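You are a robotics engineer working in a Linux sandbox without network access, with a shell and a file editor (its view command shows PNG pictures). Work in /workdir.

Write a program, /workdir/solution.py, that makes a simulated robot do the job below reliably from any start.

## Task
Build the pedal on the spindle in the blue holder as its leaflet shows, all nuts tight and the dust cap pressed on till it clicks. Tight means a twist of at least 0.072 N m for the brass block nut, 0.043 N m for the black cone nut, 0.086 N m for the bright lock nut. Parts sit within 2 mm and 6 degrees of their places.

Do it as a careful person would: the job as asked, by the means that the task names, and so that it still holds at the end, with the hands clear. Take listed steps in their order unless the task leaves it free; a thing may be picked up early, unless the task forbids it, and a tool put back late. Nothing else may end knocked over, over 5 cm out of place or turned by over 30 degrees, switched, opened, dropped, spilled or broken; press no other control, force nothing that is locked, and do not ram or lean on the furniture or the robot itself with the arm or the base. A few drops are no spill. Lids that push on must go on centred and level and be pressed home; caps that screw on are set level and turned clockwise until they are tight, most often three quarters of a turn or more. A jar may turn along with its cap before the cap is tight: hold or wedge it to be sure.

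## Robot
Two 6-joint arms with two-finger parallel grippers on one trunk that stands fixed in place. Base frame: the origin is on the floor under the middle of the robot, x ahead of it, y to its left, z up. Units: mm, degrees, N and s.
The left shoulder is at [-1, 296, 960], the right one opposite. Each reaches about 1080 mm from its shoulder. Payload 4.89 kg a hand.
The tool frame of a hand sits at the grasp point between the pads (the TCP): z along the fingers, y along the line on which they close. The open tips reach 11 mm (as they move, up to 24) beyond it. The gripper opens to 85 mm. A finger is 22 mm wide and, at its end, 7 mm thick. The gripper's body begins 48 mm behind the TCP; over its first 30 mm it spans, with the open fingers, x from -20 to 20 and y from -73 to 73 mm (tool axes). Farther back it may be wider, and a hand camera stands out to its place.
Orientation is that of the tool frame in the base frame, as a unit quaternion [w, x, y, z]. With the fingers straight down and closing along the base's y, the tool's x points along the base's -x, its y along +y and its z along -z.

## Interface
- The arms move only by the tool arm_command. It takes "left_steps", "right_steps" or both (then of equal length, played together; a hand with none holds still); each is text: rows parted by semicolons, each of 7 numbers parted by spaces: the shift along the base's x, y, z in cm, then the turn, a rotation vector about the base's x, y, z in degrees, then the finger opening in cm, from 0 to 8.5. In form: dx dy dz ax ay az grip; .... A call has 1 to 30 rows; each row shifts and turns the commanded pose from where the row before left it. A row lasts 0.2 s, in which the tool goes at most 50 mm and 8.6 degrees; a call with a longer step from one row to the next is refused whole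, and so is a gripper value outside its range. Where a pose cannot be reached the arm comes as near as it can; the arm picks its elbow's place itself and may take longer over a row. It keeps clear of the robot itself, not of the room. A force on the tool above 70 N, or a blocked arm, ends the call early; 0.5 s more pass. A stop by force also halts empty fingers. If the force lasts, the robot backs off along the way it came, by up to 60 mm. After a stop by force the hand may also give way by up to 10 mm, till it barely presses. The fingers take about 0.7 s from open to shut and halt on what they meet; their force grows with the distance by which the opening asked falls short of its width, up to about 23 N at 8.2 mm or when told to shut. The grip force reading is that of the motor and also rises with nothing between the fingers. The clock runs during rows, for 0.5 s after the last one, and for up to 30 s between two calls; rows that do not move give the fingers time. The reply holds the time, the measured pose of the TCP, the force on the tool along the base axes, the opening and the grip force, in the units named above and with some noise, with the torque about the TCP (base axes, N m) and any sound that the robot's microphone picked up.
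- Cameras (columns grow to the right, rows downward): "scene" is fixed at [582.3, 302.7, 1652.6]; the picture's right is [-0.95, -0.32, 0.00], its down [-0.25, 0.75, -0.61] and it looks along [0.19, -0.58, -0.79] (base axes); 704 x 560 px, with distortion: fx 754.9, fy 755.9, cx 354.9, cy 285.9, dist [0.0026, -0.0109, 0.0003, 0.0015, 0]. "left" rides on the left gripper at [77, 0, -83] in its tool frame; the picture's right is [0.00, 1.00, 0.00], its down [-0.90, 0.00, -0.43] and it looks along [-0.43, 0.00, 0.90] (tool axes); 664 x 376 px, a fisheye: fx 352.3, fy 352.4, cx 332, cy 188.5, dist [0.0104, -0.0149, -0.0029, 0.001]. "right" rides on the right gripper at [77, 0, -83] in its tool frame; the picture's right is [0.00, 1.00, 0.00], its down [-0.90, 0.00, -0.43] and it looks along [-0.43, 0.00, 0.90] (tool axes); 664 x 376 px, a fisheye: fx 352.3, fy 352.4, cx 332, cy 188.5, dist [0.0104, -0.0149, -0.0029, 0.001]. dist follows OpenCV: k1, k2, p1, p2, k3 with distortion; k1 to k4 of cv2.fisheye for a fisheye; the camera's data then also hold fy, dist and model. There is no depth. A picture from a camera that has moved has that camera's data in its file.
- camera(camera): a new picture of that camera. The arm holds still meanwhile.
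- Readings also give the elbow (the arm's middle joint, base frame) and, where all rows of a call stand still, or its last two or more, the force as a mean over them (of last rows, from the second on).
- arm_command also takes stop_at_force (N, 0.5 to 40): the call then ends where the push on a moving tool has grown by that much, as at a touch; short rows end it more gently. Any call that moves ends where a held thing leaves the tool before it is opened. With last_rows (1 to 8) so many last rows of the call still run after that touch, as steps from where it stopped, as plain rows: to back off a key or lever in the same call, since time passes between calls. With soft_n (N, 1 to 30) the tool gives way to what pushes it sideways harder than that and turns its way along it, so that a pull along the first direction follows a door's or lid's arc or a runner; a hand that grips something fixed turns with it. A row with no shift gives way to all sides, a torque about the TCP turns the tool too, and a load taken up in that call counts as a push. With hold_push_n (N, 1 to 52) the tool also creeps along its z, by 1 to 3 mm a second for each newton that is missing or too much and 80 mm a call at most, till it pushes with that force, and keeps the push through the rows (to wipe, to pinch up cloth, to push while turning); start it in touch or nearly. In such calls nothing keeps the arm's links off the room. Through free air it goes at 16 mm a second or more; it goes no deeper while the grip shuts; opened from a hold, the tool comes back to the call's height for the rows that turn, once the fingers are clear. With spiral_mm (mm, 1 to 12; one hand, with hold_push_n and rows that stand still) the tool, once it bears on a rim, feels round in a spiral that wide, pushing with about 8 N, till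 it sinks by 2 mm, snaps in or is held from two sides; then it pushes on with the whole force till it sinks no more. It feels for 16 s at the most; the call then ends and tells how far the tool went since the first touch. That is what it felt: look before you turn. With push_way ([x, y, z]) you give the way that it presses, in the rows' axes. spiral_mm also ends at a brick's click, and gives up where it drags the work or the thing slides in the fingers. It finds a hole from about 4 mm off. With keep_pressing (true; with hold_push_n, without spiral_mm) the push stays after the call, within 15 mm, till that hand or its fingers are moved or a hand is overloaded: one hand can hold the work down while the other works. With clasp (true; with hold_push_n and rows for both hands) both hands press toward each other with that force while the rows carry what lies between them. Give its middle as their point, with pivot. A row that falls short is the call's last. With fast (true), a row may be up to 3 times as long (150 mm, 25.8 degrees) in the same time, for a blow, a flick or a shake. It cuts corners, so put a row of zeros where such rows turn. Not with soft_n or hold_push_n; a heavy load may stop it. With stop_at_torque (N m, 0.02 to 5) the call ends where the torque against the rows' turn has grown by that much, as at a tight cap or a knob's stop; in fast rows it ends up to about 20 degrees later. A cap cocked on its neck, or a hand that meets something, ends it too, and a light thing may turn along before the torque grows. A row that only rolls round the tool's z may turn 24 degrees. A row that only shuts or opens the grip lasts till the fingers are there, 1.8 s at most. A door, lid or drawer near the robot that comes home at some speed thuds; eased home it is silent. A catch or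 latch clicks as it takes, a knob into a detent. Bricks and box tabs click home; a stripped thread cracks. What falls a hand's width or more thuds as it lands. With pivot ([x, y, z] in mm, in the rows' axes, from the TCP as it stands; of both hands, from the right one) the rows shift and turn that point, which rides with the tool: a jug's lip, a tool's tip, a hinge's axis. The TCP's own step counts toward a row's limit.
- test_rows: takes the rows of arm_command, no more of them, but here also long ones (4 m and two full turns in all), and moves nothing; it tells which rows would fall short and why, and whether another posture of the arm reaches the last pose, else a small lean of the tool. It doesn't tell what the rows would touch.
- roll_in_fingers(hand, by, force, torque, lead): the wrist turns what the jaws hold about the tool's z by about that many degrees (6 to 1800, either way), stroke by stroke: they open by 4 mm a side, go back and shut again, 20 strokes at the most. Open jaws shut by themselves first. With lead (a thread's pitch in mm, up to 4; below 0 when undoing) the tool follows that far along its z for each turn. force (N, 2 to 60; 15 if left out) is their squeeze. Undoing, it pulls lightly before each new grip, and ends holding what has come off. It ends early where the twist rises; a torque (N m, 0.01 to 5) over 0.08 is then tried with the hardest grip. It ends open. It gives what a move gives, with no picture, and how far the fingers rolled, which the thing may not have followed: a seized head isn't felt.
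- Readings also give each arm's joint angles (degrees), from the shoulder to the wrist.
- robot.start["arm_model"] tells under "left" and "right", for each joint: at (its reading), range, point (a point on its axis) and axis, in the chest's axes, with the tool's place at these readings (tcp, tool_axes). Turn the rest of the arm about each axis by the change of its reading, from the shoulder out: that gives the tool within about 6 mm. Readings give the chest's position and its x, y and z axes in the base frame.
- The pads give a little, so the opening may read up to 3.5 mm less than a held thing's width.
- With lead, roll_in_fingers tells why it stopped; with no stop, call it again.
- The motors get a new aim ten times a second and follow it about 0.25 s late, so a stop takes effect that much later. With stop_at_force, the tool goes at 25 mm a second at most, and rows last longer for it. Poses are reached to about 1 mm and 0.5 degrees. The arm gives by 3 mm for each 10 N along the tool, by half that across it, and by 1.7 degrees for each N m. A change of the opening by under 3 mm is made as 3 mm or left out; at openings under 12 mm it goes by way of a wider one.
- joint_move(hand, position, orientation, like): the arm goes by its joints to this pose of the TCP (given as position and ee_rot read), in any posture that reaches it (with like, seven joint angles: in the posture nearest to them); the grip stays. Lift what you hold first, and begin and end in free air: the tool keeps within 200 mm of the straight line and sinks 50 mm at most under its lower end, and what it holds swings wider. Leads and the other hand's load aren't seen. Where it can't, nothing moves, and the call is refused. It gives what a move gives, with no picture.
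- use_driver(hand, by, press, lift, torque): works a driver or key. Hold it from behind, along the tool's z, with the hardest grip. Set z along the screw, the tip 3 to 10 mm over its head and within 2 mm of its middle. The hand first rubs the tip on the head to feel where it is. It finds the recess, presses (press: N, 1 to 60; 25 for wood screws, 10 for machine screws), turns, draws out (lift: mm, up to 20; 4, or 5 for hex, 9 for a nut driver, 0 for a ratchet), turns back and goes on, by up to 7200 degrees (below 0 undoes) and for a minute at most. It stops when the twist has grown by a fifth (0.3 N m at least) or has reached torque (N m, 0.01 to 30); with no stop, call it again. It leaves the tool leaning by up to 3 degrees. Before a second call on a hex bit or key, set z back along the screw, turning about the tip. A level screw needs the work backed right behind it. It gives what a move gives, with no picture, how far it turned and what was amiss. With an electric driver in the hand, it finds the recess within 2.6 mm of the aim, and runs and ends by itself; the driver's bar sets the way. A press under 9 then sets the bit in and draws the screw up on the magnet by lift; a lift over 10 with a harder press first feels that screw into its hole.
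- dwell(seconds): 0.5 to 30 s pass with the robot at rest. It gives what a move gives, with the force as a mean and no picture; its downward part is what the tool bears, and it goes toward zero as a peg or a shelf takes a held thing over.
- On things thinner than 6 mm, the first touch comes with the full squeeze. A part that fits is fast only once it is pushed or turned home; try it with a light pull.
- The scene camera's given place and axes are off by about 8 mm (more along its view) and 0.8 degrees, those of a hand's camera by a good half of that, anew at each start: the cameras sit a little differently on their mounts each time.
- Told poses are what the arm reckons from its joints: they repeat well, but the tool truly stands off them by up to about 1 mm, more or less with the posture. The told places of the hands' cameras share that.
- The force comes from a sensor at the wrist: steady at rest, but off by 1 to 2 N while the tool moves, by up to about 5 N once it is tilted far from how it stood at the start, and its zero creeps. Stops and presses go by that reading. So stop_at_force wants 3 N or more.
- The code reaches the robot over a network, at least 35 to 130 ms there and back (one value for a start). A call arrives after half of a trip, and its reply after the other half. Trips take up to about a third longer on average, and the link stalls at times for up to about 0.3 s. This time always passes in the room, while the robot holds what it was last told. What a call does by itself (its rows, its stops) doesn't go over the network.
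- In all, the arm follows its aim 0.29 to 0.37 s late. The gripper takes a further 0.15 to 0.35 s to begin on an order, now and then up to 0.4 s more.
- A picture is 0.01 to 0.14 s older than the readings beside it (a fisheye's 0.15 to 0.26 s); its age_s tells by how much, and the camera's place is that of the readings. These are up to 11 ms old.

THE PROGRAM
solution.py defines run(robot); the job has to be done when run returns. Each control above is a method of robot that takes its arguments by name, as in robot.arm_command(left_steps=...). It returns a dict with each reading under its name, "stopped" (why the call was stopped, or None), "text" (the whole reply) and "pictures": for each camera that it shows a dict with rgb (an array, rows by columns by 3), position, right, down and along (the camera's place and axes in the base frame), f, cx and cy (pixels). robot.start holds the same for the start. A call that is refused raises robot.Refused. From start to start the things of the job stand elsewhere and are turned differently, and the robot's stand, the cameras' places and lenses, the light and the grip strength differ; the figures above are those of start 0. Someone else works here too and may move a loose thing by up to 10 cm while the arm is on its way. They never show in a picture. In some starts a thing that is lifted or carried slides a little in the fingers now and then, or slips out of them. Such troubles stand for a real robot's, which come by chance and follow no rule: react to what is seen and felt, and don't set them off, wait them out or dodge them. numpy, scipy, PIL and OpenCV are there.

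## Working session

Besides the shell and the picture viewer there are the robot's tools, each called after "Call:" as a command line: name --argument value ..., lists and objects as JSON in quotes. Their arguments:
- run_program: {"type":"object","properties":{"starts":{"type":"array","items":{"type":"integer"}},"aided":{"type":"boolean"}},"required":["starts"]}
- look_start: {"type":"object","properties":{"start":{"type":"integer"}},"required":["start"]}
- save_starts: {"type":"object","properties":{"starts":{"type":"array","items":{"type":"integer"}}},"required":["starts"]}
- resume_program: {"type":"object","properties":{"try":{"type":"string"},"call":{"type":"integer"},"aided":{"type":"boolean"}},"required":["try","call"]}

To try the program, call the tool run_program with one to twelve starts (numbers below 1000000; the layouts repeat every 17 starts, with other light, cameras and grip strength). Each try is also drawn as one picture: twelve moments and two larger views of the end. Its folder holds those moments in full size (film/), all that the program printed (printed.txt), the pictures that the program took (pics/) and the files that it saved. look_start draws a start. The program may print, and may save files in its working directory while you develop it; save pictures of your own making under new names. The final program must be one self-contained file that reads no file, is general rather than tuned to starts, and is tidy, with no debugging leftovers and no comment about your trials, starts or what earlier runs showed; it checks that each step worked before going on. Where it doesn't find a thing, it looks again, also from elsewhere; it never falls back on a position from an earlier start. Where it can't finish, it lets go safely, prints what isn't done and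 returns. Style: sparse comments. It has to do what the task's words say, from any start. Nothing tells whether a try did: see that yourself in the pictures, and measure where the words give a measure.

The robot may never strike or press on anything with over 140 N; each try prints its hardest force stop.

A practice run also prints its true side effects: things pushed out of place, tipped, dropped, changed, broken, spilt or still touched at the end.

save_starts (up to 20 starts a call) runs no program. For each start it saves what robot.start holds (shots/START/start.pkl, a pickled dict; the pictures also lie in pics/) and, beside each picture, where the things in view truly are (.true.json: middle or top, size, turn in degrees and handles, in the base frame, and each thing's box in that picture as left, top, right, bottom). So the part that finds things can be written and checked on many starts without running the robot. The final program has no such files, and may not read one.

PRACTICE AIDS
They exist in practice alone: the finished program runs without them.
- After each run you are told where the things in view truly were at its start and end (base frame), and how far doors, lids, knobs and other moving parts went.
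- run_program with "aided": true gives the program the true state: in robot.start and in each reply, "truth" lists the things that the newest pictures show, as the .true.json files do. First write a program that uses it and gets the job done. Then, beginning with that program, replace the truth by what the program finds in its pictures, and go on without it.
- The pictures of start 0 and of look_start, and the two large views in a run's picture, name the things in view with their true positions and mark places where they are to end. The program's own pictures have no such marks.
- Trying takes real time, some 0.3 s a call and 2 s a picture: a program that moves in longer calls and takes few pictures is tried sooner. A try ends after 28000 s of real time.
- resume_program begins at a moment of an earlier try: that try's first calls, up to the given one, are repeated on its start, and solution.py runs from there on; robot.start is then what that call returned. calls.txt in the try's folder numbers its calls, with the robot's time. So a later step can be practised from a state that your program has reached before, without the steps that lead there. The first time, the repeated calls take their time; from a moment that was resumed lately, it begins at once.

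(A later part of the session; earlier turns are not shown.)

```bash
cd /workdir; ls dev; wc -l dev/p*_*.py; ls runs
```

```text
base.py
cache
dbg.py
dv.py
ex1.py
ex2.py
ex3.py
ex4.py
ex5.py
ex6.py
mk.py
mont.py
p0_head.py
p1_arm.py
p2_cam.py
p3_shapes.py
p4_kit.py
p5_scene.py
p6_loose.py
p7_world.py
p90_look.py
p91_hand.py
p92_job.py
t3.py
t_cal.py
t_cal2.py
t_col.py
t_fing.py
t_geo.py
t_geo2.py
t_hull.py
t_kin.py
t_leaf.py
t_loose.py
t_map.py
t_scene.py
t_wall.py
x1.py
x2.py
x3.py
   98 dev/p0_head.py
  124 dev/p1_arm.py
  132 dev/p2_cam.py
  262 dev/p3_shapes.py
   45 dev/p4_kit.py
  102 dev/p5_scene.py
  128 dev/p6_loose.py
   81 dev/p7_world.py
  146 dev/p90_look.py
  153 dev/p91_hand.py
  169 dev/p92_job.py
 1440 total
002_start0
003_start0
004_start0
006_start0
008_start14
009_start14
010_start0
010_start1
010_start2
010_start3
010_start4
010_start5
010_start6
010_start7
011_start10
011_start11
011_start12
011_start13
011_start15
011_start16
011_start8
011_start9
012_start0
013_start0
014_start0
015_start0
```

```bash
cd /workdir/dev; cat p0_head.py p1_arm.py p2_cam.py
```

```text
"""Builds the rubber-block pedal on the spindle in the blue holder, with the right arm and its hand camera."""
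import functools
import itertools

import cv2
import numpy as np
from scipy import ndimage
from scipy.optimize import least_squares
from scipy.spatial import ConvexHull, cKDTree
from scipy.spatial.transform import Rotation as Rot

X, Y, Z = np.eye(3)
DOWN = np.diag([-1.0, 1.0, -1.0])


class Failed(Exception):
    """A step could not be done."""


# ---------------------------------------------------------------- geometry

def unit(v):
    v = np.asarray(v, float)
    return v / (np.linalg.norm(v, axis=-1, keepdims=True) + 1e-12)


def norm(v):
    return np.linalg.norm(v, axis=-1)


def turn(degrees):
    return Rot.from_rotvec(np.asarray(degrees, float), degrees=True).as_matrix()


def turn_of(R):
    return Rot.from_matrix(R).as_rotvec(degrees=True)


def rz(degrees):
    return turn(Z * degrees)


def wrap(angle, period=360.0):
    return (angle + period / 2) % period - period / 2


def bearing(v):
    return np.degrees(np.arctan2(v[..., 1], v[..., 0]))


def angle_between(a, b):
    return np.degrees(np.arccos(np.clip(np.sum(unit(a) * unit(b), -1), -1, 1)))


def swing(a, b):
    """The shortest rotation that takes direction a to direction b."""
    axis = np.cross(a, b)
    if norm(axis) < 1e-9:
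        axis = np.cross(a, X if abs(a[0]) < 0.9 else Y)
    return turn(unit(axis) * angle_between(a, b))


def pose(p=(0, 0, 0), R=np.eye(3)):
    T = np.eye(4)
    T[:3, :3], T[:3, 3] = R, p
    return T


def inv(T):
    return pose(-T[:3, :3].T @ T[:3, 3], T[:3, :3].T)


def place(T, P):
    return np.asarray(P, float) @ T[:3, :3].T + T[:3, 3]


def shifted(T, d):
    return pose(T[:3, 3] + d, T[:3, :3])


def hand_rot(yaw=0.0, pitch=0.0):
    """Fingers down, the camera looking toward yaw; pitch tips the fingers that way."""
    return rz(yaw) @ turn(-Y * pitch) @ DOWN


def grid(*axes):
    return np.stack(np.meshgrid(*axes, indexing='ij'), -1)


def sample(image, uv):
    """Bilinear values of an image at pixel places of any shape; zero outside."""
    flat = np.asarray(uv, np.float32).reshape(-1, 2)
    width = min(max(len(flat), 1), 4096)
    padded = np.concatenate([flat, np.zeros((-len(flat) % width if len(flat) else 1, 2), np.float32)])
    out = cv2.remap(image, padded.reshape(-1, width, 2), None, cv2.INTER_LINEAR)
    return out.reshape((-1,) + image.shape[2:])[:len(flat)].reshape(np.shape(uv)[:-1] + image.shape[2:])


# ---------------------------------------------------------------- the arm

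class Kinematics:
    """Closed-form joint angles and link places of a six-joint arm, elbow up."""

    def __init__(self, start, side):
        model = start['arm_model'][side]
        chest = pose(start['chest position'], np.array(start['chest axes']).T)
        base, shoulder, _, elbow, wrist1, wrist2, wrist3 = place(chest, model['point'])
        across = unit(chest[:3, :3] @ model['axis'][1])
        flat = lambda v: norm(v - across * (v @ across))
        self.base = np.array([base[0], base[1], shoulder[2]])
        self.upper, self.fore = flat(elbow - shoulder), flat(wrist1 - elbow)
        self.offset = (wrist2 - base) @ across
        self.fore_offset = (wrist1 - base) @ across
        self.link = np.array(model['axis'][5]) @ (wrist2 - wrist3)
        self.hand = norm(place(chest, model['tcp']) - wrist3) + 100.0
        self.range = np.array(model['range'], float)[[0, 1, 3, 4, 5, 6]]

    def solve(self, T):
        """For tool poses (..., 4, 4): joint angles, spare reach, and the elbow and wrist places."""
        x, z = T[..., :3, 0], T[..., :3, 2]
        centre = T[..., :3, 3] - self.hand * z
        d = centre - self.base
        q1 = np.arctan2(d[..., 1], d[..., 0]) - np.arcsin(np.clip(self.offset / norm(d[..., :2]), -1, 1))
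        ahead = np.stack([np.cos(q1), np.sin(q1), 0 * q1], -1)
        across = np.cross(Z, ahead)
        back = unit(np.cross(across, z))
        wrist2 = centre + self.link * back
        r, h = np.sum((wrist2 - self.base) * ahead, -1), (wrist2 - self.base)[..., 2]
        span = np.hypot(r, h)
        bend = np.arccos(np.clip((span ** 2 - self.upper ** 2 - self.fore ** 2) / (2 * self.upper * self.fore), -1, 1))
        lean = np.arctan2(r, h) - np.arctan2(self.fore * np.sin(bend), self.upper + self.fore * np.cos(bend))
        pitch = np.arctan2(-back[..., 2], -np.sum(back * ahead, -1))
        q5 = np.arccos(np.clip(np.sum(across * z, -1), -1, 1))
        q6 = np.arctan2(np.sum(np.cross(back, x) * z, -1), np.sum(back * x, -1))
        joints = np.degrees(np.stack([q1, lean, bend, lean + bend + pitch, q5, q6], -1))
        side = self.base + self.fore_offset * across
        elbow = side + self.upper * (np.sin(lean)[..., None] * ahead + np.cos(lean)[..., None] * Z)
        wrist1 = side + r[..., None] * ahead + h[..., None] * Z
        return joints, self.upper + self.fore - span, (elbow, wrist1, wrist2, centre, across)

    def reaches(self, T):
        joints, spare, _ = self.solve(T)
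        inside = (joints > self.range[:, 0] + 6) & (joints < self.range[:, 1] - 10)
        return (spare > 8) & inside.all(-1) & (abs(joints[..., 4] - 90) < 70)

    def path(self, A, B, step=35.0, step_turn=7.0):
        """Poses from A to B on a straight line, turning the way round that the last joint allows."""
        leans, yaws = [], []
        for T in (A, B):
            lean = swing(-Z, T[:3, 2])
            joints = self.solve(T)[0]
            guess = joints[0] - joints[5]
            leans.append(turn_of(lean))
            yaws.append(guess + wrap(bearing(-(lean.T @ T[:3, 0])) - guess))
        angle = np.hypot(norm(leans[1] - leans[0]), yaws[1] - yaws[0]) * 1.1
        count = int(max(1, np.ceil(norm(B[:3, 3] - A[:3, 3]) / step), np.ceil(angle / step_turn)))
        s = np.linspace(0, 1, count + 1)[:, None]
        out = np.tile(np.eye(4), (count + 1, 1, 1))
        out[:, :3, 3] = A[:3, 3] * (1 - s) + B[:3, 3] * s
        out[:, :3, :3] = turn(leans[0] * (1 - s) + leans[1] * s) @ turn(Z * (yaws[0] * (1 - s) + yaws[1] * s)) @ DOWN
        return out


class Arm:
    def __init__(self, robot, side):
        self.robot, self.side = robot, side
        self.kin = Kinematics(robot.start, side)
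        self.take(robot.start)
        self.aim, self.grip = self.T, min(self.width, 85.0)

    def take(self, reply):
        s = self.side
        w, x, y, z = reply[s + '_ee_rot']
        self.T = pose(reply[s + '_position'], Rot.from_quat([x, y, z, w]).as_matrix())
        self.width = reply[s + '_gripper_width']
        self.force = np.array(reply.get(s + '_mean force', reply[s + '_wrist_force']), float)
        self.moment = np.array(reply[s + '_moment'], float)
        self.text = reply['text']
        return reply.get('stopped')

    @property
    def p(self):
        return self.T[:3, 3].copy()

    def rows(self, shifts, turns=None, grip=None, **options):
        """Plays rows of shifts (mm) and turns (degrees); returns why it stopped, or None."""
        if grip is not None:
            self.grip = float(np.clip(grip, 0, 85))
        shifts = np.reshape(shifts, (-1, 3))
        turns = np.zeros_like(shifts) if turns is None else np.reshape(turns, (-1, 3))
        table = np.column_stack([shifts / 10, turns, np.full(len(shifts), self.grip / 10)])
        for first in range(0, len(table), 30):
            text = '; '.join(' '.join('%.4f' % v for v in row) for row in table[first:first + 30])
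            stopped = self.take(self.robot.arm_command(**{self.side + '_steps': text}, **options))
            for row in table[first:first + 30]:
                self.aim = pose(self.aim[:3, 3] + 10 * row[:3], turn(row[3:6]) @ self.aim[:3, :3])
            if stopped or norm(self.aim[:3, 3] - self.p) > 8:
                self.aim = self.T
            if stopped:
                return stopped
        return None

    def follow(self, poses, **options):
        turns = turn_of(poses[1:, :3, :3] @ poses[:-1, :3, :3].transpose(0, 2, 1))
        return self.rows(np.diff(poses[:, :3, 3], axis=0), turns, **options)

    def line(self, T, step=35.0, **options):
        """Moves on a straight line, making up for how far the tool now stands off its aim."""
        return self.follow(self.kin.path(self.T, T, step), **options)

    def shift(self, d, step=35.0, **options):
        count = max(1, int(np.ceil(norm(d) / step)))
        return self.rows(np.tile(np.asarray(d) / count, (count, 1)), **options)

    def fingers(self, opening):
        self.rows(np.zeros(3), grip=opening)

    def feel(self):
        self.rows(np.zeros((2, 3)))
        return self.force


# ---------------------------------------------------------------- the hand camera

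def pad_tip(opening):
    """How far the fingertips reach beyond the tool point at an opening."""
    return np.sqrt(57.1 ** 2 - (opening / 2 - 6.3) ** 2) - 33.25


class View:
    """One picture of the fisheye hand camera."""

    def __init__(self, picture, opening):
        u, _, vt = np.linalg.svd(np.array([picture['right'], picture['down'], picture['along']], float).T)
        self.told = pose(picture['position'], u @ vt)
        self.T = self.told
        self.rgb, self.opening = np.asarray(picture['rgb']), opening
        self.f = np.float32([picture['f'], picture.get('fy', picture['f'])])
        self.middle = np.float32([picture['cx'], picture['cy']])
        self.k = np.float32(picture['dist'])
        self.tool = None
        self.free = np.ones(self.rgb.shape[:2], np.float32)
        soft = cv2.GaussianBlur(self.rgb.astype(np.float32), (0, 0), 0.6)
        level = 32 * (cv2.GaussianBlur(soft, (0, 0), 4) + 25)
        self.gx, self.gy = cv2.Scharr(soft, -1, 1, 0) / level, cv2.Scharr(soft, -1, 0, 1) / level
        red, green, blue = np.log(soft + 8).transpose(2, 0, 1)
        self.colour = np.dstack([(red + green + blue) / 3, red - blue, green - (red + blue) / 2])

    @property
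    def eye(self):
        return self.T[:3, 3]

    def bend(self, t):
        t2, k = t * t, self.k
        return 1 + t2 * (k[0] + t2 * (k[1] + t2 * (k[2] + t2 * k[3])))

    def local_px(self, q):
        r = np.sqrt(q[..., 0] ** 2 + q[..., 1] ** 2) + 1e-9
        t = np.minimum(np.arctan2(r, q[..., 2]), 1.4)
        return q[..., :2] * (t * self.bend(t) / r)[..., None] * self.f + self.middle

    def px(self, P):
        P = np.asarray(P)
        T = self.T.astype(np.float32) if P.dtype == np.float32 else self.T
        return self.local_px((P - T[:3, 3]) @ T[:3, :3])

    def local_ray(self, uv):
        a = (np.asarray(uv, float) - self.middle) / self.f
        t = d = norm(a) + 1e-12
        for _ in range(5):
            t = d / self.bend(t)
        return np.concatenate([a * (np.sin(t) / d)[..., None], np.cos(t)[..., None]], -1)

    def ray(self, uv):
        return self.local_ray(uv) @ self.T[:3, :3].T

    def at_height(self, uv, z):
        d = self.ray(uv)
        return self.eye + d * ((z - self.eye[2]) / d[..., 2])[..., None]

    def mount(self, told_mount, true_mount):
        """Places the camera by its calibrated mount and masks the fingers."""
        self.tool = self.told @ inv(told_mount)
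        self.T = self.tool @ true_mount
        self.free = np.zeros(self.rgb.shape[:2], np.float32)
        self.free[2:-2, 2:-2] = 1
        half, tip = self.opening / 2, pad_tip(self.opening)
        for side in (-1, 1):
            for x, ys, zs in ((11.5, (half - 0.3, half + 7.5), (tip - 38, tip + 0.5)),
                              (9, (half + 6, half + 13), (tip - 45, tip - 4)),
                              (21, (half - 1, half + 34), (tip - 70, tip - 39))):
                corners = grid(np.linspace(-x, x, 3), side * np.array(ys), np.linspace(*zs, 4)).reshape(-1, 3)
                outline = cv2.convexHull(np.round(self.px(place(self.tool, corners))).astype(np.int32))
                cv2.fillConvexPoly(self.free, outline, 0)
        self.free = cv2.erode(self.free, np.ones((3, 3), np.uint8))
        return self


def seen(views, P):
    """Brightness, warmth and greenness at places P in each view; NaN where a view doesn't show them."""
    found = []
    for view in views:
        uv = view.px(P)
        found.append(np.where(sample(view.free, uv)[..., None] > 0.9, sample(view.colour, uv), np.float32('nan')))
    return np.array(found)


def mosaic(views, P):
    """The median of what the views show at places P."""
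    stack = np.sort(seen(views, P), 0)
    count = np.isfinite(stack).sum(0, keepdims=True)
    return np.take_along_axis(stack, np.maximum(count - 1, 0) // 2, 0)[0]


def matched_rays(views):
    """Rays to features that pairs of nearby views share: first views, second views and both rays."""
    sift, matcher = cv2.SIFT_create(900, contrastThreshold=0.025), cv2.BFMatcher()
    features = []
    for v in views:
        mask = cv2.erode(v.free, np.ones((21, 21), np.uint8)).astype(np.uint8)
        points, descriptors = sift.detectAndCompute(cv2.cvtColor(v.rgb, cv2.COLOR_RGB2GRAY), mask)
        features.append((v.local_ray(np.reshape([p.pt for p in points], (-1, 2)) - 0.25), descriptors))
    found = []
    for i, j in itertools.combinations(range(len(views)), 2):
        if min(len(features[i][0]), len(features[j][0])) > 10 and 40 < norm(views[i].eye - views[j].eye) < 260:
            good = [a for a, b in matcher.knnMatch(features[i][1], features[j][1], 2) if a.distance < 0.7 * b.distance]
            for m in sorted(good, key=lambda m: m.distance)[:60]:
                found.append((i, j, features[i][0][m.queryIdx], features[j][0][m.trainIdx]))
    return [np.array(column) for column in zip(*found)]


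def epipolar_errors(cameras, matches):
    i, j, a, b = matches
    a, b = np.einsum('nij,nj->ni', cameras[i, :3, :3], a), np.einsum('nij,nj->ni', cameras[j, :3, :3], b)
    baseline = unit(cameras[j, :3, 3] - cameras[i, :3, 3])
    across = np.hypot(norm(np.cross(a, baseline)), norm(np.cross(b, baseline)))
    return 350 * np.sum(np.cross(a, b) * baseline, -1) / across


def calibrate(views, told):
    """The camera's true place on the hand, from features seen in several views."""
    matches, tools = matched_rays(views), np.array([v.tool for v in views])
    if len(matches) < 4 or len(matches[0]) < 100:
        raise Failed('the pictures have too few features to calibrate the camera')
    mount = lambda x: pose(told[:3, 3] + x[:3], turn(x[3:]) @ told[:3, :3])
    x = np.zeros(6)
    for limit, scale in ((20, 2), (3, 0.4)):
        keep = abs(epipolar_errors(tools @ mount(x), matches)) < limit
        good = [column[keep] for column in matches]
        x = least_squares(lambda x: np.r_[epipolar_errors(tools @ mount(x), good), x[:3] / 5, x[3:] / 0.5], x,
                          loss='cauchy', f_scale=scale).x
    return mount(x)
```

```bash
cd /workdir/dev; cat p3_shapes.py p4_kit.py
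```

```text
# ---------------------------------------------------------------- shapes

def polygon_distance(q, corners):
    """Signed distance of points (..., 2) from a polygon, negative inside."""
    x, y = q[..., 0], q[..., 1]
    nearest, inside = np.full(x.shape, 1e12), np.zeros(x.shape, bool)
    for (ax, ay), (bx, by) in zip(corners, np.roll(corners, -1, 0)):
        ex, ey, dx, dy = bx - ax, by - ay, x - ax, y - ay
        t = np.clip((dx * ex + dy * ey) / (ex * ex + ey * ey), 0, 1)
        nearest = np.minimum(nearest, (dx - t * ex) ** 2 + (dy - t * ey) ** 2)
        if ey:
            inside ^= ((ay > y) != (by > y)) & (dx < dy * ex / ey)
    return np.where(inside, -1, 1) * np.sqrt(nearest)


def extruded(flat, height):
    return np.minimum(np.maximum(flat, height), 0) + np.hypot(np.maximum(flat, 0), np.maximum(height, 0))


def segment(a, b, spacing):
    """Points along a straight edge, each with its direction."""
    a, b = np.asarray(a, float), np.asarray(b, float)
    count = max(1, int(round(norm(b - a) / spacing)))
    s = (np.arange(count)[:, None] + 0.5) / count
    return np.hstack([a + s * (b - a), np.tile(unit(b - a), (count, 1))])


def circle(radius, z, spacing, at=(0, 0)):
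    count = max(12, int(2 * np.pi * radius / spacing))
    t = np.arange(count) * 2 * np.pi / count
    return np.column_stack([at[0] + radius * np.cos(t), at[1] + radius * np.sin(t), z + 0 * t, -np.sin(t), np.cos(t), 0 * t])


class Lathe:
    """A solid turned about an upright axis, from its closed (radius, height) profile."""

    def __init__(self, profile, at=(0, 0)):
        self.profile, self.at = np.array(profile, float), np.array(at, float)
        self.section = self.profile - (self.profile[:, :1] == 0) * [20, 0]
        radius, heights = self.profile[:, 0].max(), self.profile[:, 1]
        self.bounds = np.array([[*(self.at - radius), heights.min()], [*(self.at + radius), heights.max()]])

    def distance(self, P):
        return polygon_distance(np.stack([norm(P[..., :2] - self.at), P[..., 2]], -1), self.section)

    def edges(self, eye, spacing):
        out = [circle(r, z, spacing, self.at) for r, z in self.profile if r > 0]
        offset = eye[:2] - self.at
        for (r0, z0), (r1, z1) in zip(self.profile, np.roll(self.profile, -1, 0)):
            if r0 > 0 and z1 - z0 > 1.2:
                grazing = (r0 + (r1 - r0) * (eye[2] - z0) / (z1 - z0)) / (norm(offset) + 1e-6)
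                if abs(grazing) < 0.9:
                    for t in np.radians(bearing(offset)) + np.array([-1, 1]) * np.arccos(grazing):
                        way = np.array([np.cos(t), np.sin(t)])
                        out.append(segment([*(self.at + r0 * way), z0], [*(self.at + r1 * way), z1], spacing))
        return np.vstack(out)


class Prism:
    """An upright solid from its outline, with round holes (x, y, radius)."""

    def __init__(self, outline, z0, z1, holes=()):
        self.outline, self.z0, self.z1, self.holes = np.array(outline, float), z0, z1, holes
        self.bounds = np.array([[*self.outline.min(0), z0], [*self.outline.max(0), z1]])
        self.known = {}

    def distance(self, P):
        flat = polygon_distance(P, self.outline)
        for x, y, radius in self.holes:
            flat = np.maximum(flat, radius - np.hypot(P[..., 0] - x, P[..., 1] - y))
        return extruded(flat, np.maximum(self.z0 - P[..., 2], P[..., 2] - self.z1))

    def edges(self, eye, spacing):
        if spacing not in self.known:
            after, before = np.roll(self.outline, -1, 0), np.roll(self.outline, 1, 0)
            out = []
            for z in (self.z0, self.z1):
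                out += [segment([*a, z], [*b, z], spacing) for a, b in zip(self.outline, after)]
                out += [circle(radius, z, spacing, (x, y)) for x, y, radius in self.holes]
            sharp = angle_between(after - self.outline, self.outline - before) > 40
            out += [segment([*a, self.z0], [*a, self.z1], spacing) for a in self.outline[sharp]]
            self.known[spacing] = np.vstack(out)
        return self.known[spacing]


class Loft:
    """A convex solid through level outlines (corners, height) with equally many corners."""

    def __init__(self, *levels):
        self.rings = np.array([np.column_stack([corners, np.full(len(corners), z)]) for corners, z in levels])
        corners = self.rings.reshape(-1, 3)
        self.planes = np.unique(ConvexHull(corners).equations.round(4), axis=0)
        self.bounds = np.array([corners.min(0), corners.max(0)])
        self.known = {}

    def distance(self, P):
        return (P @ self.planes[:, :3].T + self.planes[:, 3]).max(-1)

    def edges(self, eye, spacing):
        if spacing not in self.known:
            ends = [(self.rings, np.roll(self.rings, -1, 1)), (self.rings[:-1], self.rings[1:])]
            self.known[spacing] = np.vstack([segment(a, b, spacing) for first, second in ends
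                                             for a, b in zip(first.reshape(-1, 3), second.reshape(-1, 3))])
        return self.known[spacing]


class Shape:
    def __init__(self, *solids):
        self.solids = solids
        self.bounds = np.array([np.min([s.bounds[0] for s in solids], 0), np.max([s.bounds[1] for s in solids], 0)])
        self.size = self.bounds[1] - self.bounds[0]
        self.middle = self.bounds.mean(0)

    def __add__(self, other):
        return Shape(*self.solids, *other.solids)

    def distance(self, P, limit=30.0):
        """Signed distance of points from the shape, cut off at limit."""
        out = np.full(P.shape[:-1], limit)
        for solid in self.solids:
            near = ((P > solid.bounds[0] - limit) & (P < solid.bounds[1] + limit)).all(-1)
            if near.any():
                out[near] = np.minimum(out[near], solid.distance(P[near]))
        return out

    def hides(self, P, eye):
        steps = np.r_[0.4, 0.9, 1.5, 2.2, 3, 4, 5.2, 6.5, np.arange(8, min(norm(self.size) + 10, 150), 2.5)]
        return (self.distance(P[:, None] + steps[:, None] * unit(eye - P)[:, None], 0.0) < -0.12).any(1)

    def edges(self, eye, spacing):
        """The edge points seen from eye, and their directions."""
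        found = np.vstack([s.edges(eye, spacing) for s in self.solids])
        found = found[~self.hides(found[:, :3], eye)]
        return found[:, :3], found[:, 3:]

    def skin(self):
        """Points on the surface, a few millimetres apart."""
        found = []
        for solid in self.solids:
            size = solid.bounds[1] - solid.bounds[0]
            step = np.clip(np.sort(size)[1] / 20, 2, 4)
            P = grid(*[np.linspace(a, b, int(np.ceil((b - a) / step)) + 1) for a, b in solid.bounds.T]).reshape(-1, 3)
            P = P[abs(solid.distance(P)) < step / 2]
            slope = np.stack([solid.distance(P + 0.05 * a) - solid.distance(P - 0.05 * a) for a in np.eye(3)], -1)
            found.append(P - unit(slope) * solid.distance(P)[:, None])
        return np.vstack(found)


def rod(radius, z0, z1, at=(0, 0)):
    return Lathe([(0, z0), (radius, z0), (radius, z1), (0, z1)], at)


def tube(inner, outer, z0, z1, at=(0, 0)):
    return Lathe([(inner, z0), (outer, z0), (outer, z1), (inner, z1)], at)


def box(x, y, z0, z1, at=(0, 0)):
    return Prism(np.array([(-1, -1), (1, -1), (1, 1), (-1, 1)]) * [x / 2, y / 2] + at, z0, z1)


def chamfered(x, y, cut):
    quarter = np.array([(x / 2, y / 2 - cut), (x / 2 - cut, y / 2)])
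    return np.vstack([quarter, quarter[::-1] * [-1, 1], -quarter, quarter[::-1] * [1, -1]])


def arc(radius, first, last, count, at=(0, 0)):
    t = np.radians(np.linspace(first, last, count))
    return at + radius * np.column_stack([np.cos(t), np.sin(t)])


def hexagon(flats):
    return arc(flats / np.sqrt(3), 0, 300, 6)


# ---------------------------------------------------------------- fitting shapes to pictures

def edge_profiles(view, uv, normal, offsets):
    """How much of an edge lies across each point's normal, at each offset."""
    places = uv[:, None] + offsets[:, None] * normal[:, None]
    gx, gy = sample(view.gx, places), sample(view.gy, places)
    nx, ny = normal[:, 0, None, None], normal[:, 1, None, None]
    across, along = norm(gx * nx + gy * ny), norm(gx * ny - gy * nx)
    strength = np.maximum(across - 0.8 * along - 0.012, 0)
    peak = across / (ndimage.maximum_filter1d(across, 5, axis=1) + 1e-6)
    return strength / (strength + 0.04) * peak ** 6


def projected(view, P, D):
    """Pixel places of edge points, their normals, and how a shift of a point moves it along its normal."""
    uv = view.px(P)
    slope = np.stack([view.px(P + 0.1 * axis) - uv for axis in np.eye(3)], -1) * 10
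    along = np.einsum('nij,nj->ni', slope, D)
    normal = unit(along)[:, ::-1] * [1, -1]
    return uv, normal, np.einsum('ni,nij->nj', normal, slope)


def evidence(shape, T, views, reach, spacing, others=(), masked=True):
    """Edge profiles of a placed shape in all views, with their response to its shift (mm) and turn (degrees)."""
    offsets = np.arange(-reach, reach + 0.25, 0.5)
    profiles, responses = [np.zeros((0, len(offsets)))], [np.zeros((0, 6))]
    for view in views:
        P, D = shape.edges(place(inv(T), view.eye), spacing)
        P, D = place(T, P), D @ T[:3, :3].T
        uv, normal, shift = projected(view, P, D)
        keep = sample(view.free if masked else np.ones_like(view.free), uv) > 0.9
        for other, at in others:
            keep[keep] = ~other.hides(place(inv(at), P[keep]), place(inv(at), view.eye))
        if keep.any():
            profiles.append(edge_profiles(view, uv[keep], normal[keep], offsets))
            responses.append(np.hstack([shift, np.cross(P - place(T, shape.middle), shift) * np.pi / 180])[keep])
    return np.vstack(profiles), np.vstack(responses)


def climb(profiles, J, starts, widths, prior=1.0):
    """Mean-shift ascent from each start, over ever finer blurs; returns the ends and their scores."""
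    x, rows, middle = np.array(starts, float), np.arange(len(profiles)), (profiles.shape[1] - 1) / 2

    def at(table):
        index = np.clip(middle + 2 * x @ J.T, 0, 2 * middle - 1e-6)
        low = index.astype(int)
        return table[rows, low] + (index - low) * (table[rows, low + 1] - table[rows, low])

    for width in widths:
        density = ndimage.gaussian_filter1d(profiles, 2 * width, axis=1, mode='constant') * width
        slope = ndimage.gaussian_filter1d(profiles, 2 * width, axis=1, mode='constant', order=1) * 2 * width ** 3
        for _ in range(6):
            H = np.einsum('kn,ni,nj->kij', at(density), J, J, optimize=True) + prior * width ** 2 * np.eye(J.shape[1])
            x += 1.4 * np.linalg.solve(H, (at(slope) @ J - prior * width ** 2 * x)[..., None])[..., 0]
    return x, at(ndimage.maximum_filter1d(profiles, 3, axis=1)).mean(1)


def freedom(shifts=(), turns=()):
    """The ways a fit may move, as columns: shift vectors (mm) and turn vectors (degrees) of a likely size."""
    return np.array([[*s, 0, 0, 0] for s in shifts] + [[0, 0, 0, *t] for t in turns], float).T


def upright_freedom(xy, z=0.0, yaw=0.0, lean=0.0):
    return freedom([xy * X, xy * Y] + [z * Z] * bool(z), [yaw * Z] * bool(yaw) + [lean * X, lean * Y] * bool(lean))


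def fit(shape, T, views, ways, spacing=2.0, rounds=2, tries=24, **options):
    """The pose near T whose edges match the pictures best, and a score from 0 to 1."""
    rng, score = np.random.default_rng(0), 0.0
    for number in range(rounds + 1):
        last = number == rounds
        scale = 0.5 ** number
        distance = min(norm(v.eye - T[:3, 3]) for v in views)
        spread = max(norm(ways[:3].T).max(), norm(ways[3:].T).max() * norm(shape.size) / 115) * scale * 350 / distance
        profiles, J = evidence(shape, T, views, 4 if last else int(np.clip(2.5 * spread + 3, 5, 30)), spacing, **options)
        if len(profiles) < 12:
            return T, 0.0
        starts = rng.normal(size=(1 if last else tries, ways.shape[1])) * scale
        starts[0] = 0
        widths = [0.9, 0.6] if last else [w for w in (4, 2.5) if w < spread / 1.5] + [1.5, 0.9]
        ends, scores = climb(profiles, J @ ways, starts, widths)
        best = np.argmax(scores - 0.002 * np.sum(ends ** 2, 1))
        move, score = ways @ ends[best], scores[best]
        T = pose(place(T, shape.middle) + move[:3], turn(move[3:]) @ T[:3, :3]) @ pose(-shape.middle)
    return T, score


# ---------------------------------------------------------------- the kit (each part's z runs up its bore from its underside)

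BOLT = 26.0
_half = np.vstack([arc(10, -90, 90, 9, (BOLT, 0)), arc(14, 45.6, 134.4, 7)])
PLATE_OUTLINE = np.vstack([_half, -_half])
SEAL = Shape(tube(7.5, 11, 0, 4))
CAGE = Shape(tube(4.8, 8.4, 0, 3.6))
CUP_PROFILE = np.array([(8.6, 0), (11, 0), (11, 1.8), (9.4, 1.8), (9.4, 6.1), (5.9, 6.1), (5.9, 11), (4.8, 11), (4.8, 4.6), (8.6, 4.6)])
LOWER_CUP = Shape(Lathe(CUP_PROFILE))
UPPER_CUP = Shape(Lathe(CUP_PROFILE[::-1] * [1, -1] + [0, 11]))
WASHER = Shape(tube(3.9, 8, 0, 2))
BRASS_NUT = Shape(Prism(hexagon(11), 0, 8, [(0, 0, 2.8)]))
CONE_NUT = Shape(Prism(hexagon(13), 0, 9, [(0, 0, 3.8)]))
LOCK_NUT = Shape(Prism(hexagon(12), 0, 6, [(0, 0, 3.7)]))
BARREL = Shape(tube(6.5, 8, 0, 80))
CAP = Shape(Lathe([(11.6, 0), (12.9, 0), (12.9, 17.5), (11.4, 22.7), (0, 24.3), (0, 23), (10.5, 21.5), (11.6, 17.5)]))
PLATE = Shape(Prism(PLATE_OUTLINE, 0, 2.6, [(0, 0, 9.9), (BOLT, 0, 3), (-BOLT, 0, 3)]))
FRAME = Shape(Prism(PLATE_OUTLINE, 2.4, 5, [(0, 0, 9.9)]),
              *[solid for x in (-BOLT, BOLT) for solid in (rod(4, 0, 2.4, (x, 0)), box(5.6, 5.6, 5, 80, (x, 0)), rod(2.5, 80, 99.5, (x, 0)))])
BLOCK = Shape(Loft((chamfered(16.8, 18, 2), 0), (chamfered(21, 24.4, 2.8), 6.8),
                   (chamfered(21, 24.4, 2.8), 74.8), (chamfered(16.8, 18, 2), 81.6)))

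SPINDLE = Shape(Lathe([(0, 25), (11.4, 25), (11.4, 29.4), (6.9, 29.4), (6.9, 33.2), (4.2, 33.2), (4.2, 118.6),
                       (3.5, 118.6), (3.5, 145), (0, 145)]))
HOLDER = SPINDLE + Shape(box(94.6, 58.4, 0, 25), *[box(17.8, 34.4, 0, 5, (x, 0)) for x in (-56.2, 56.2)],
                         *[rod(4.5, 5, 7, (x, 0)) for x in (-57, 57)],
                         *[rod(2.1, 25, 37, (x, y)) for x in (-28, 28) for y in (-13.2, 13.2)])
BOARD = Shape(box(260, 180, 0, 9))

# Each board's stands, and the parts on them: name, shape and place on the board.
SMALL_BOARD_PARTS = [('dust seal', SEAL, pose([-95, -64, 17])), ('ball cage', CAGE, pose([-95, 1, 17])),
                     ('ball cage', CAGE, pose([30, 65, 17])), ('lower cup', LOWER_CUP, pose([-32, -64, 17])),
                     ('upper cup', UPPER_CUP, pose([-32, 1, 13])), ('washer', WASHER, pose([30, -65, 17])),
                     ('cone nut', CONE_NUT, pose([30, 0, 17], rz(90))), ('lock nut', LOCK_NUT, pose([95, -55, 17], rz(90)))]
SMALL_BOARD_STANDS = Shape(*[rod(radius, 9, T[2, 3], T[:2, 3])
                             for (_, _, T), radius in zip(SMALL_BOARD_PARTS, (9.5, 7, 7, 10, 5.5, 5.5, 5.5, 5.5))])
LARGE_BOARD_PARTS = [('barrel', BARREL, pose([-44, -61.3, 12])), ('end plate', PLATE, pose([27, 34.7, 18], rz(90))),
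                     ('brass nut', BRASS_NUT, pose([-99, 65.7, 17], rz(90))), ('brass nut', BRASS_NUT, pose([-99, 5.7, 17], rz(90)))]
LARGE_BOARD_STANDS = Shape(*[rod(10, 9, 12, (x, -61.3)) for x in (-44, 21, 100)], *[rod(2.6, 12, 28, (x, -61.3)) for x in (21, 100)],
                           *[box(32, 6, 9, 18, (x, y)) for x in (27, 98) for y in (18.3, 51.8)],
                           *[rod(5, 9, 17, (-99, y)) for y in (5.7, 65.7)])
BOARDS = [(SMALL_BOARD_STANDS, SMALL_BOARD_PARTS), (LARGE_BOARD_STANDS, LARGE_BOARD_PARTS)]
LEAFLET_LEAN = 30.0
```

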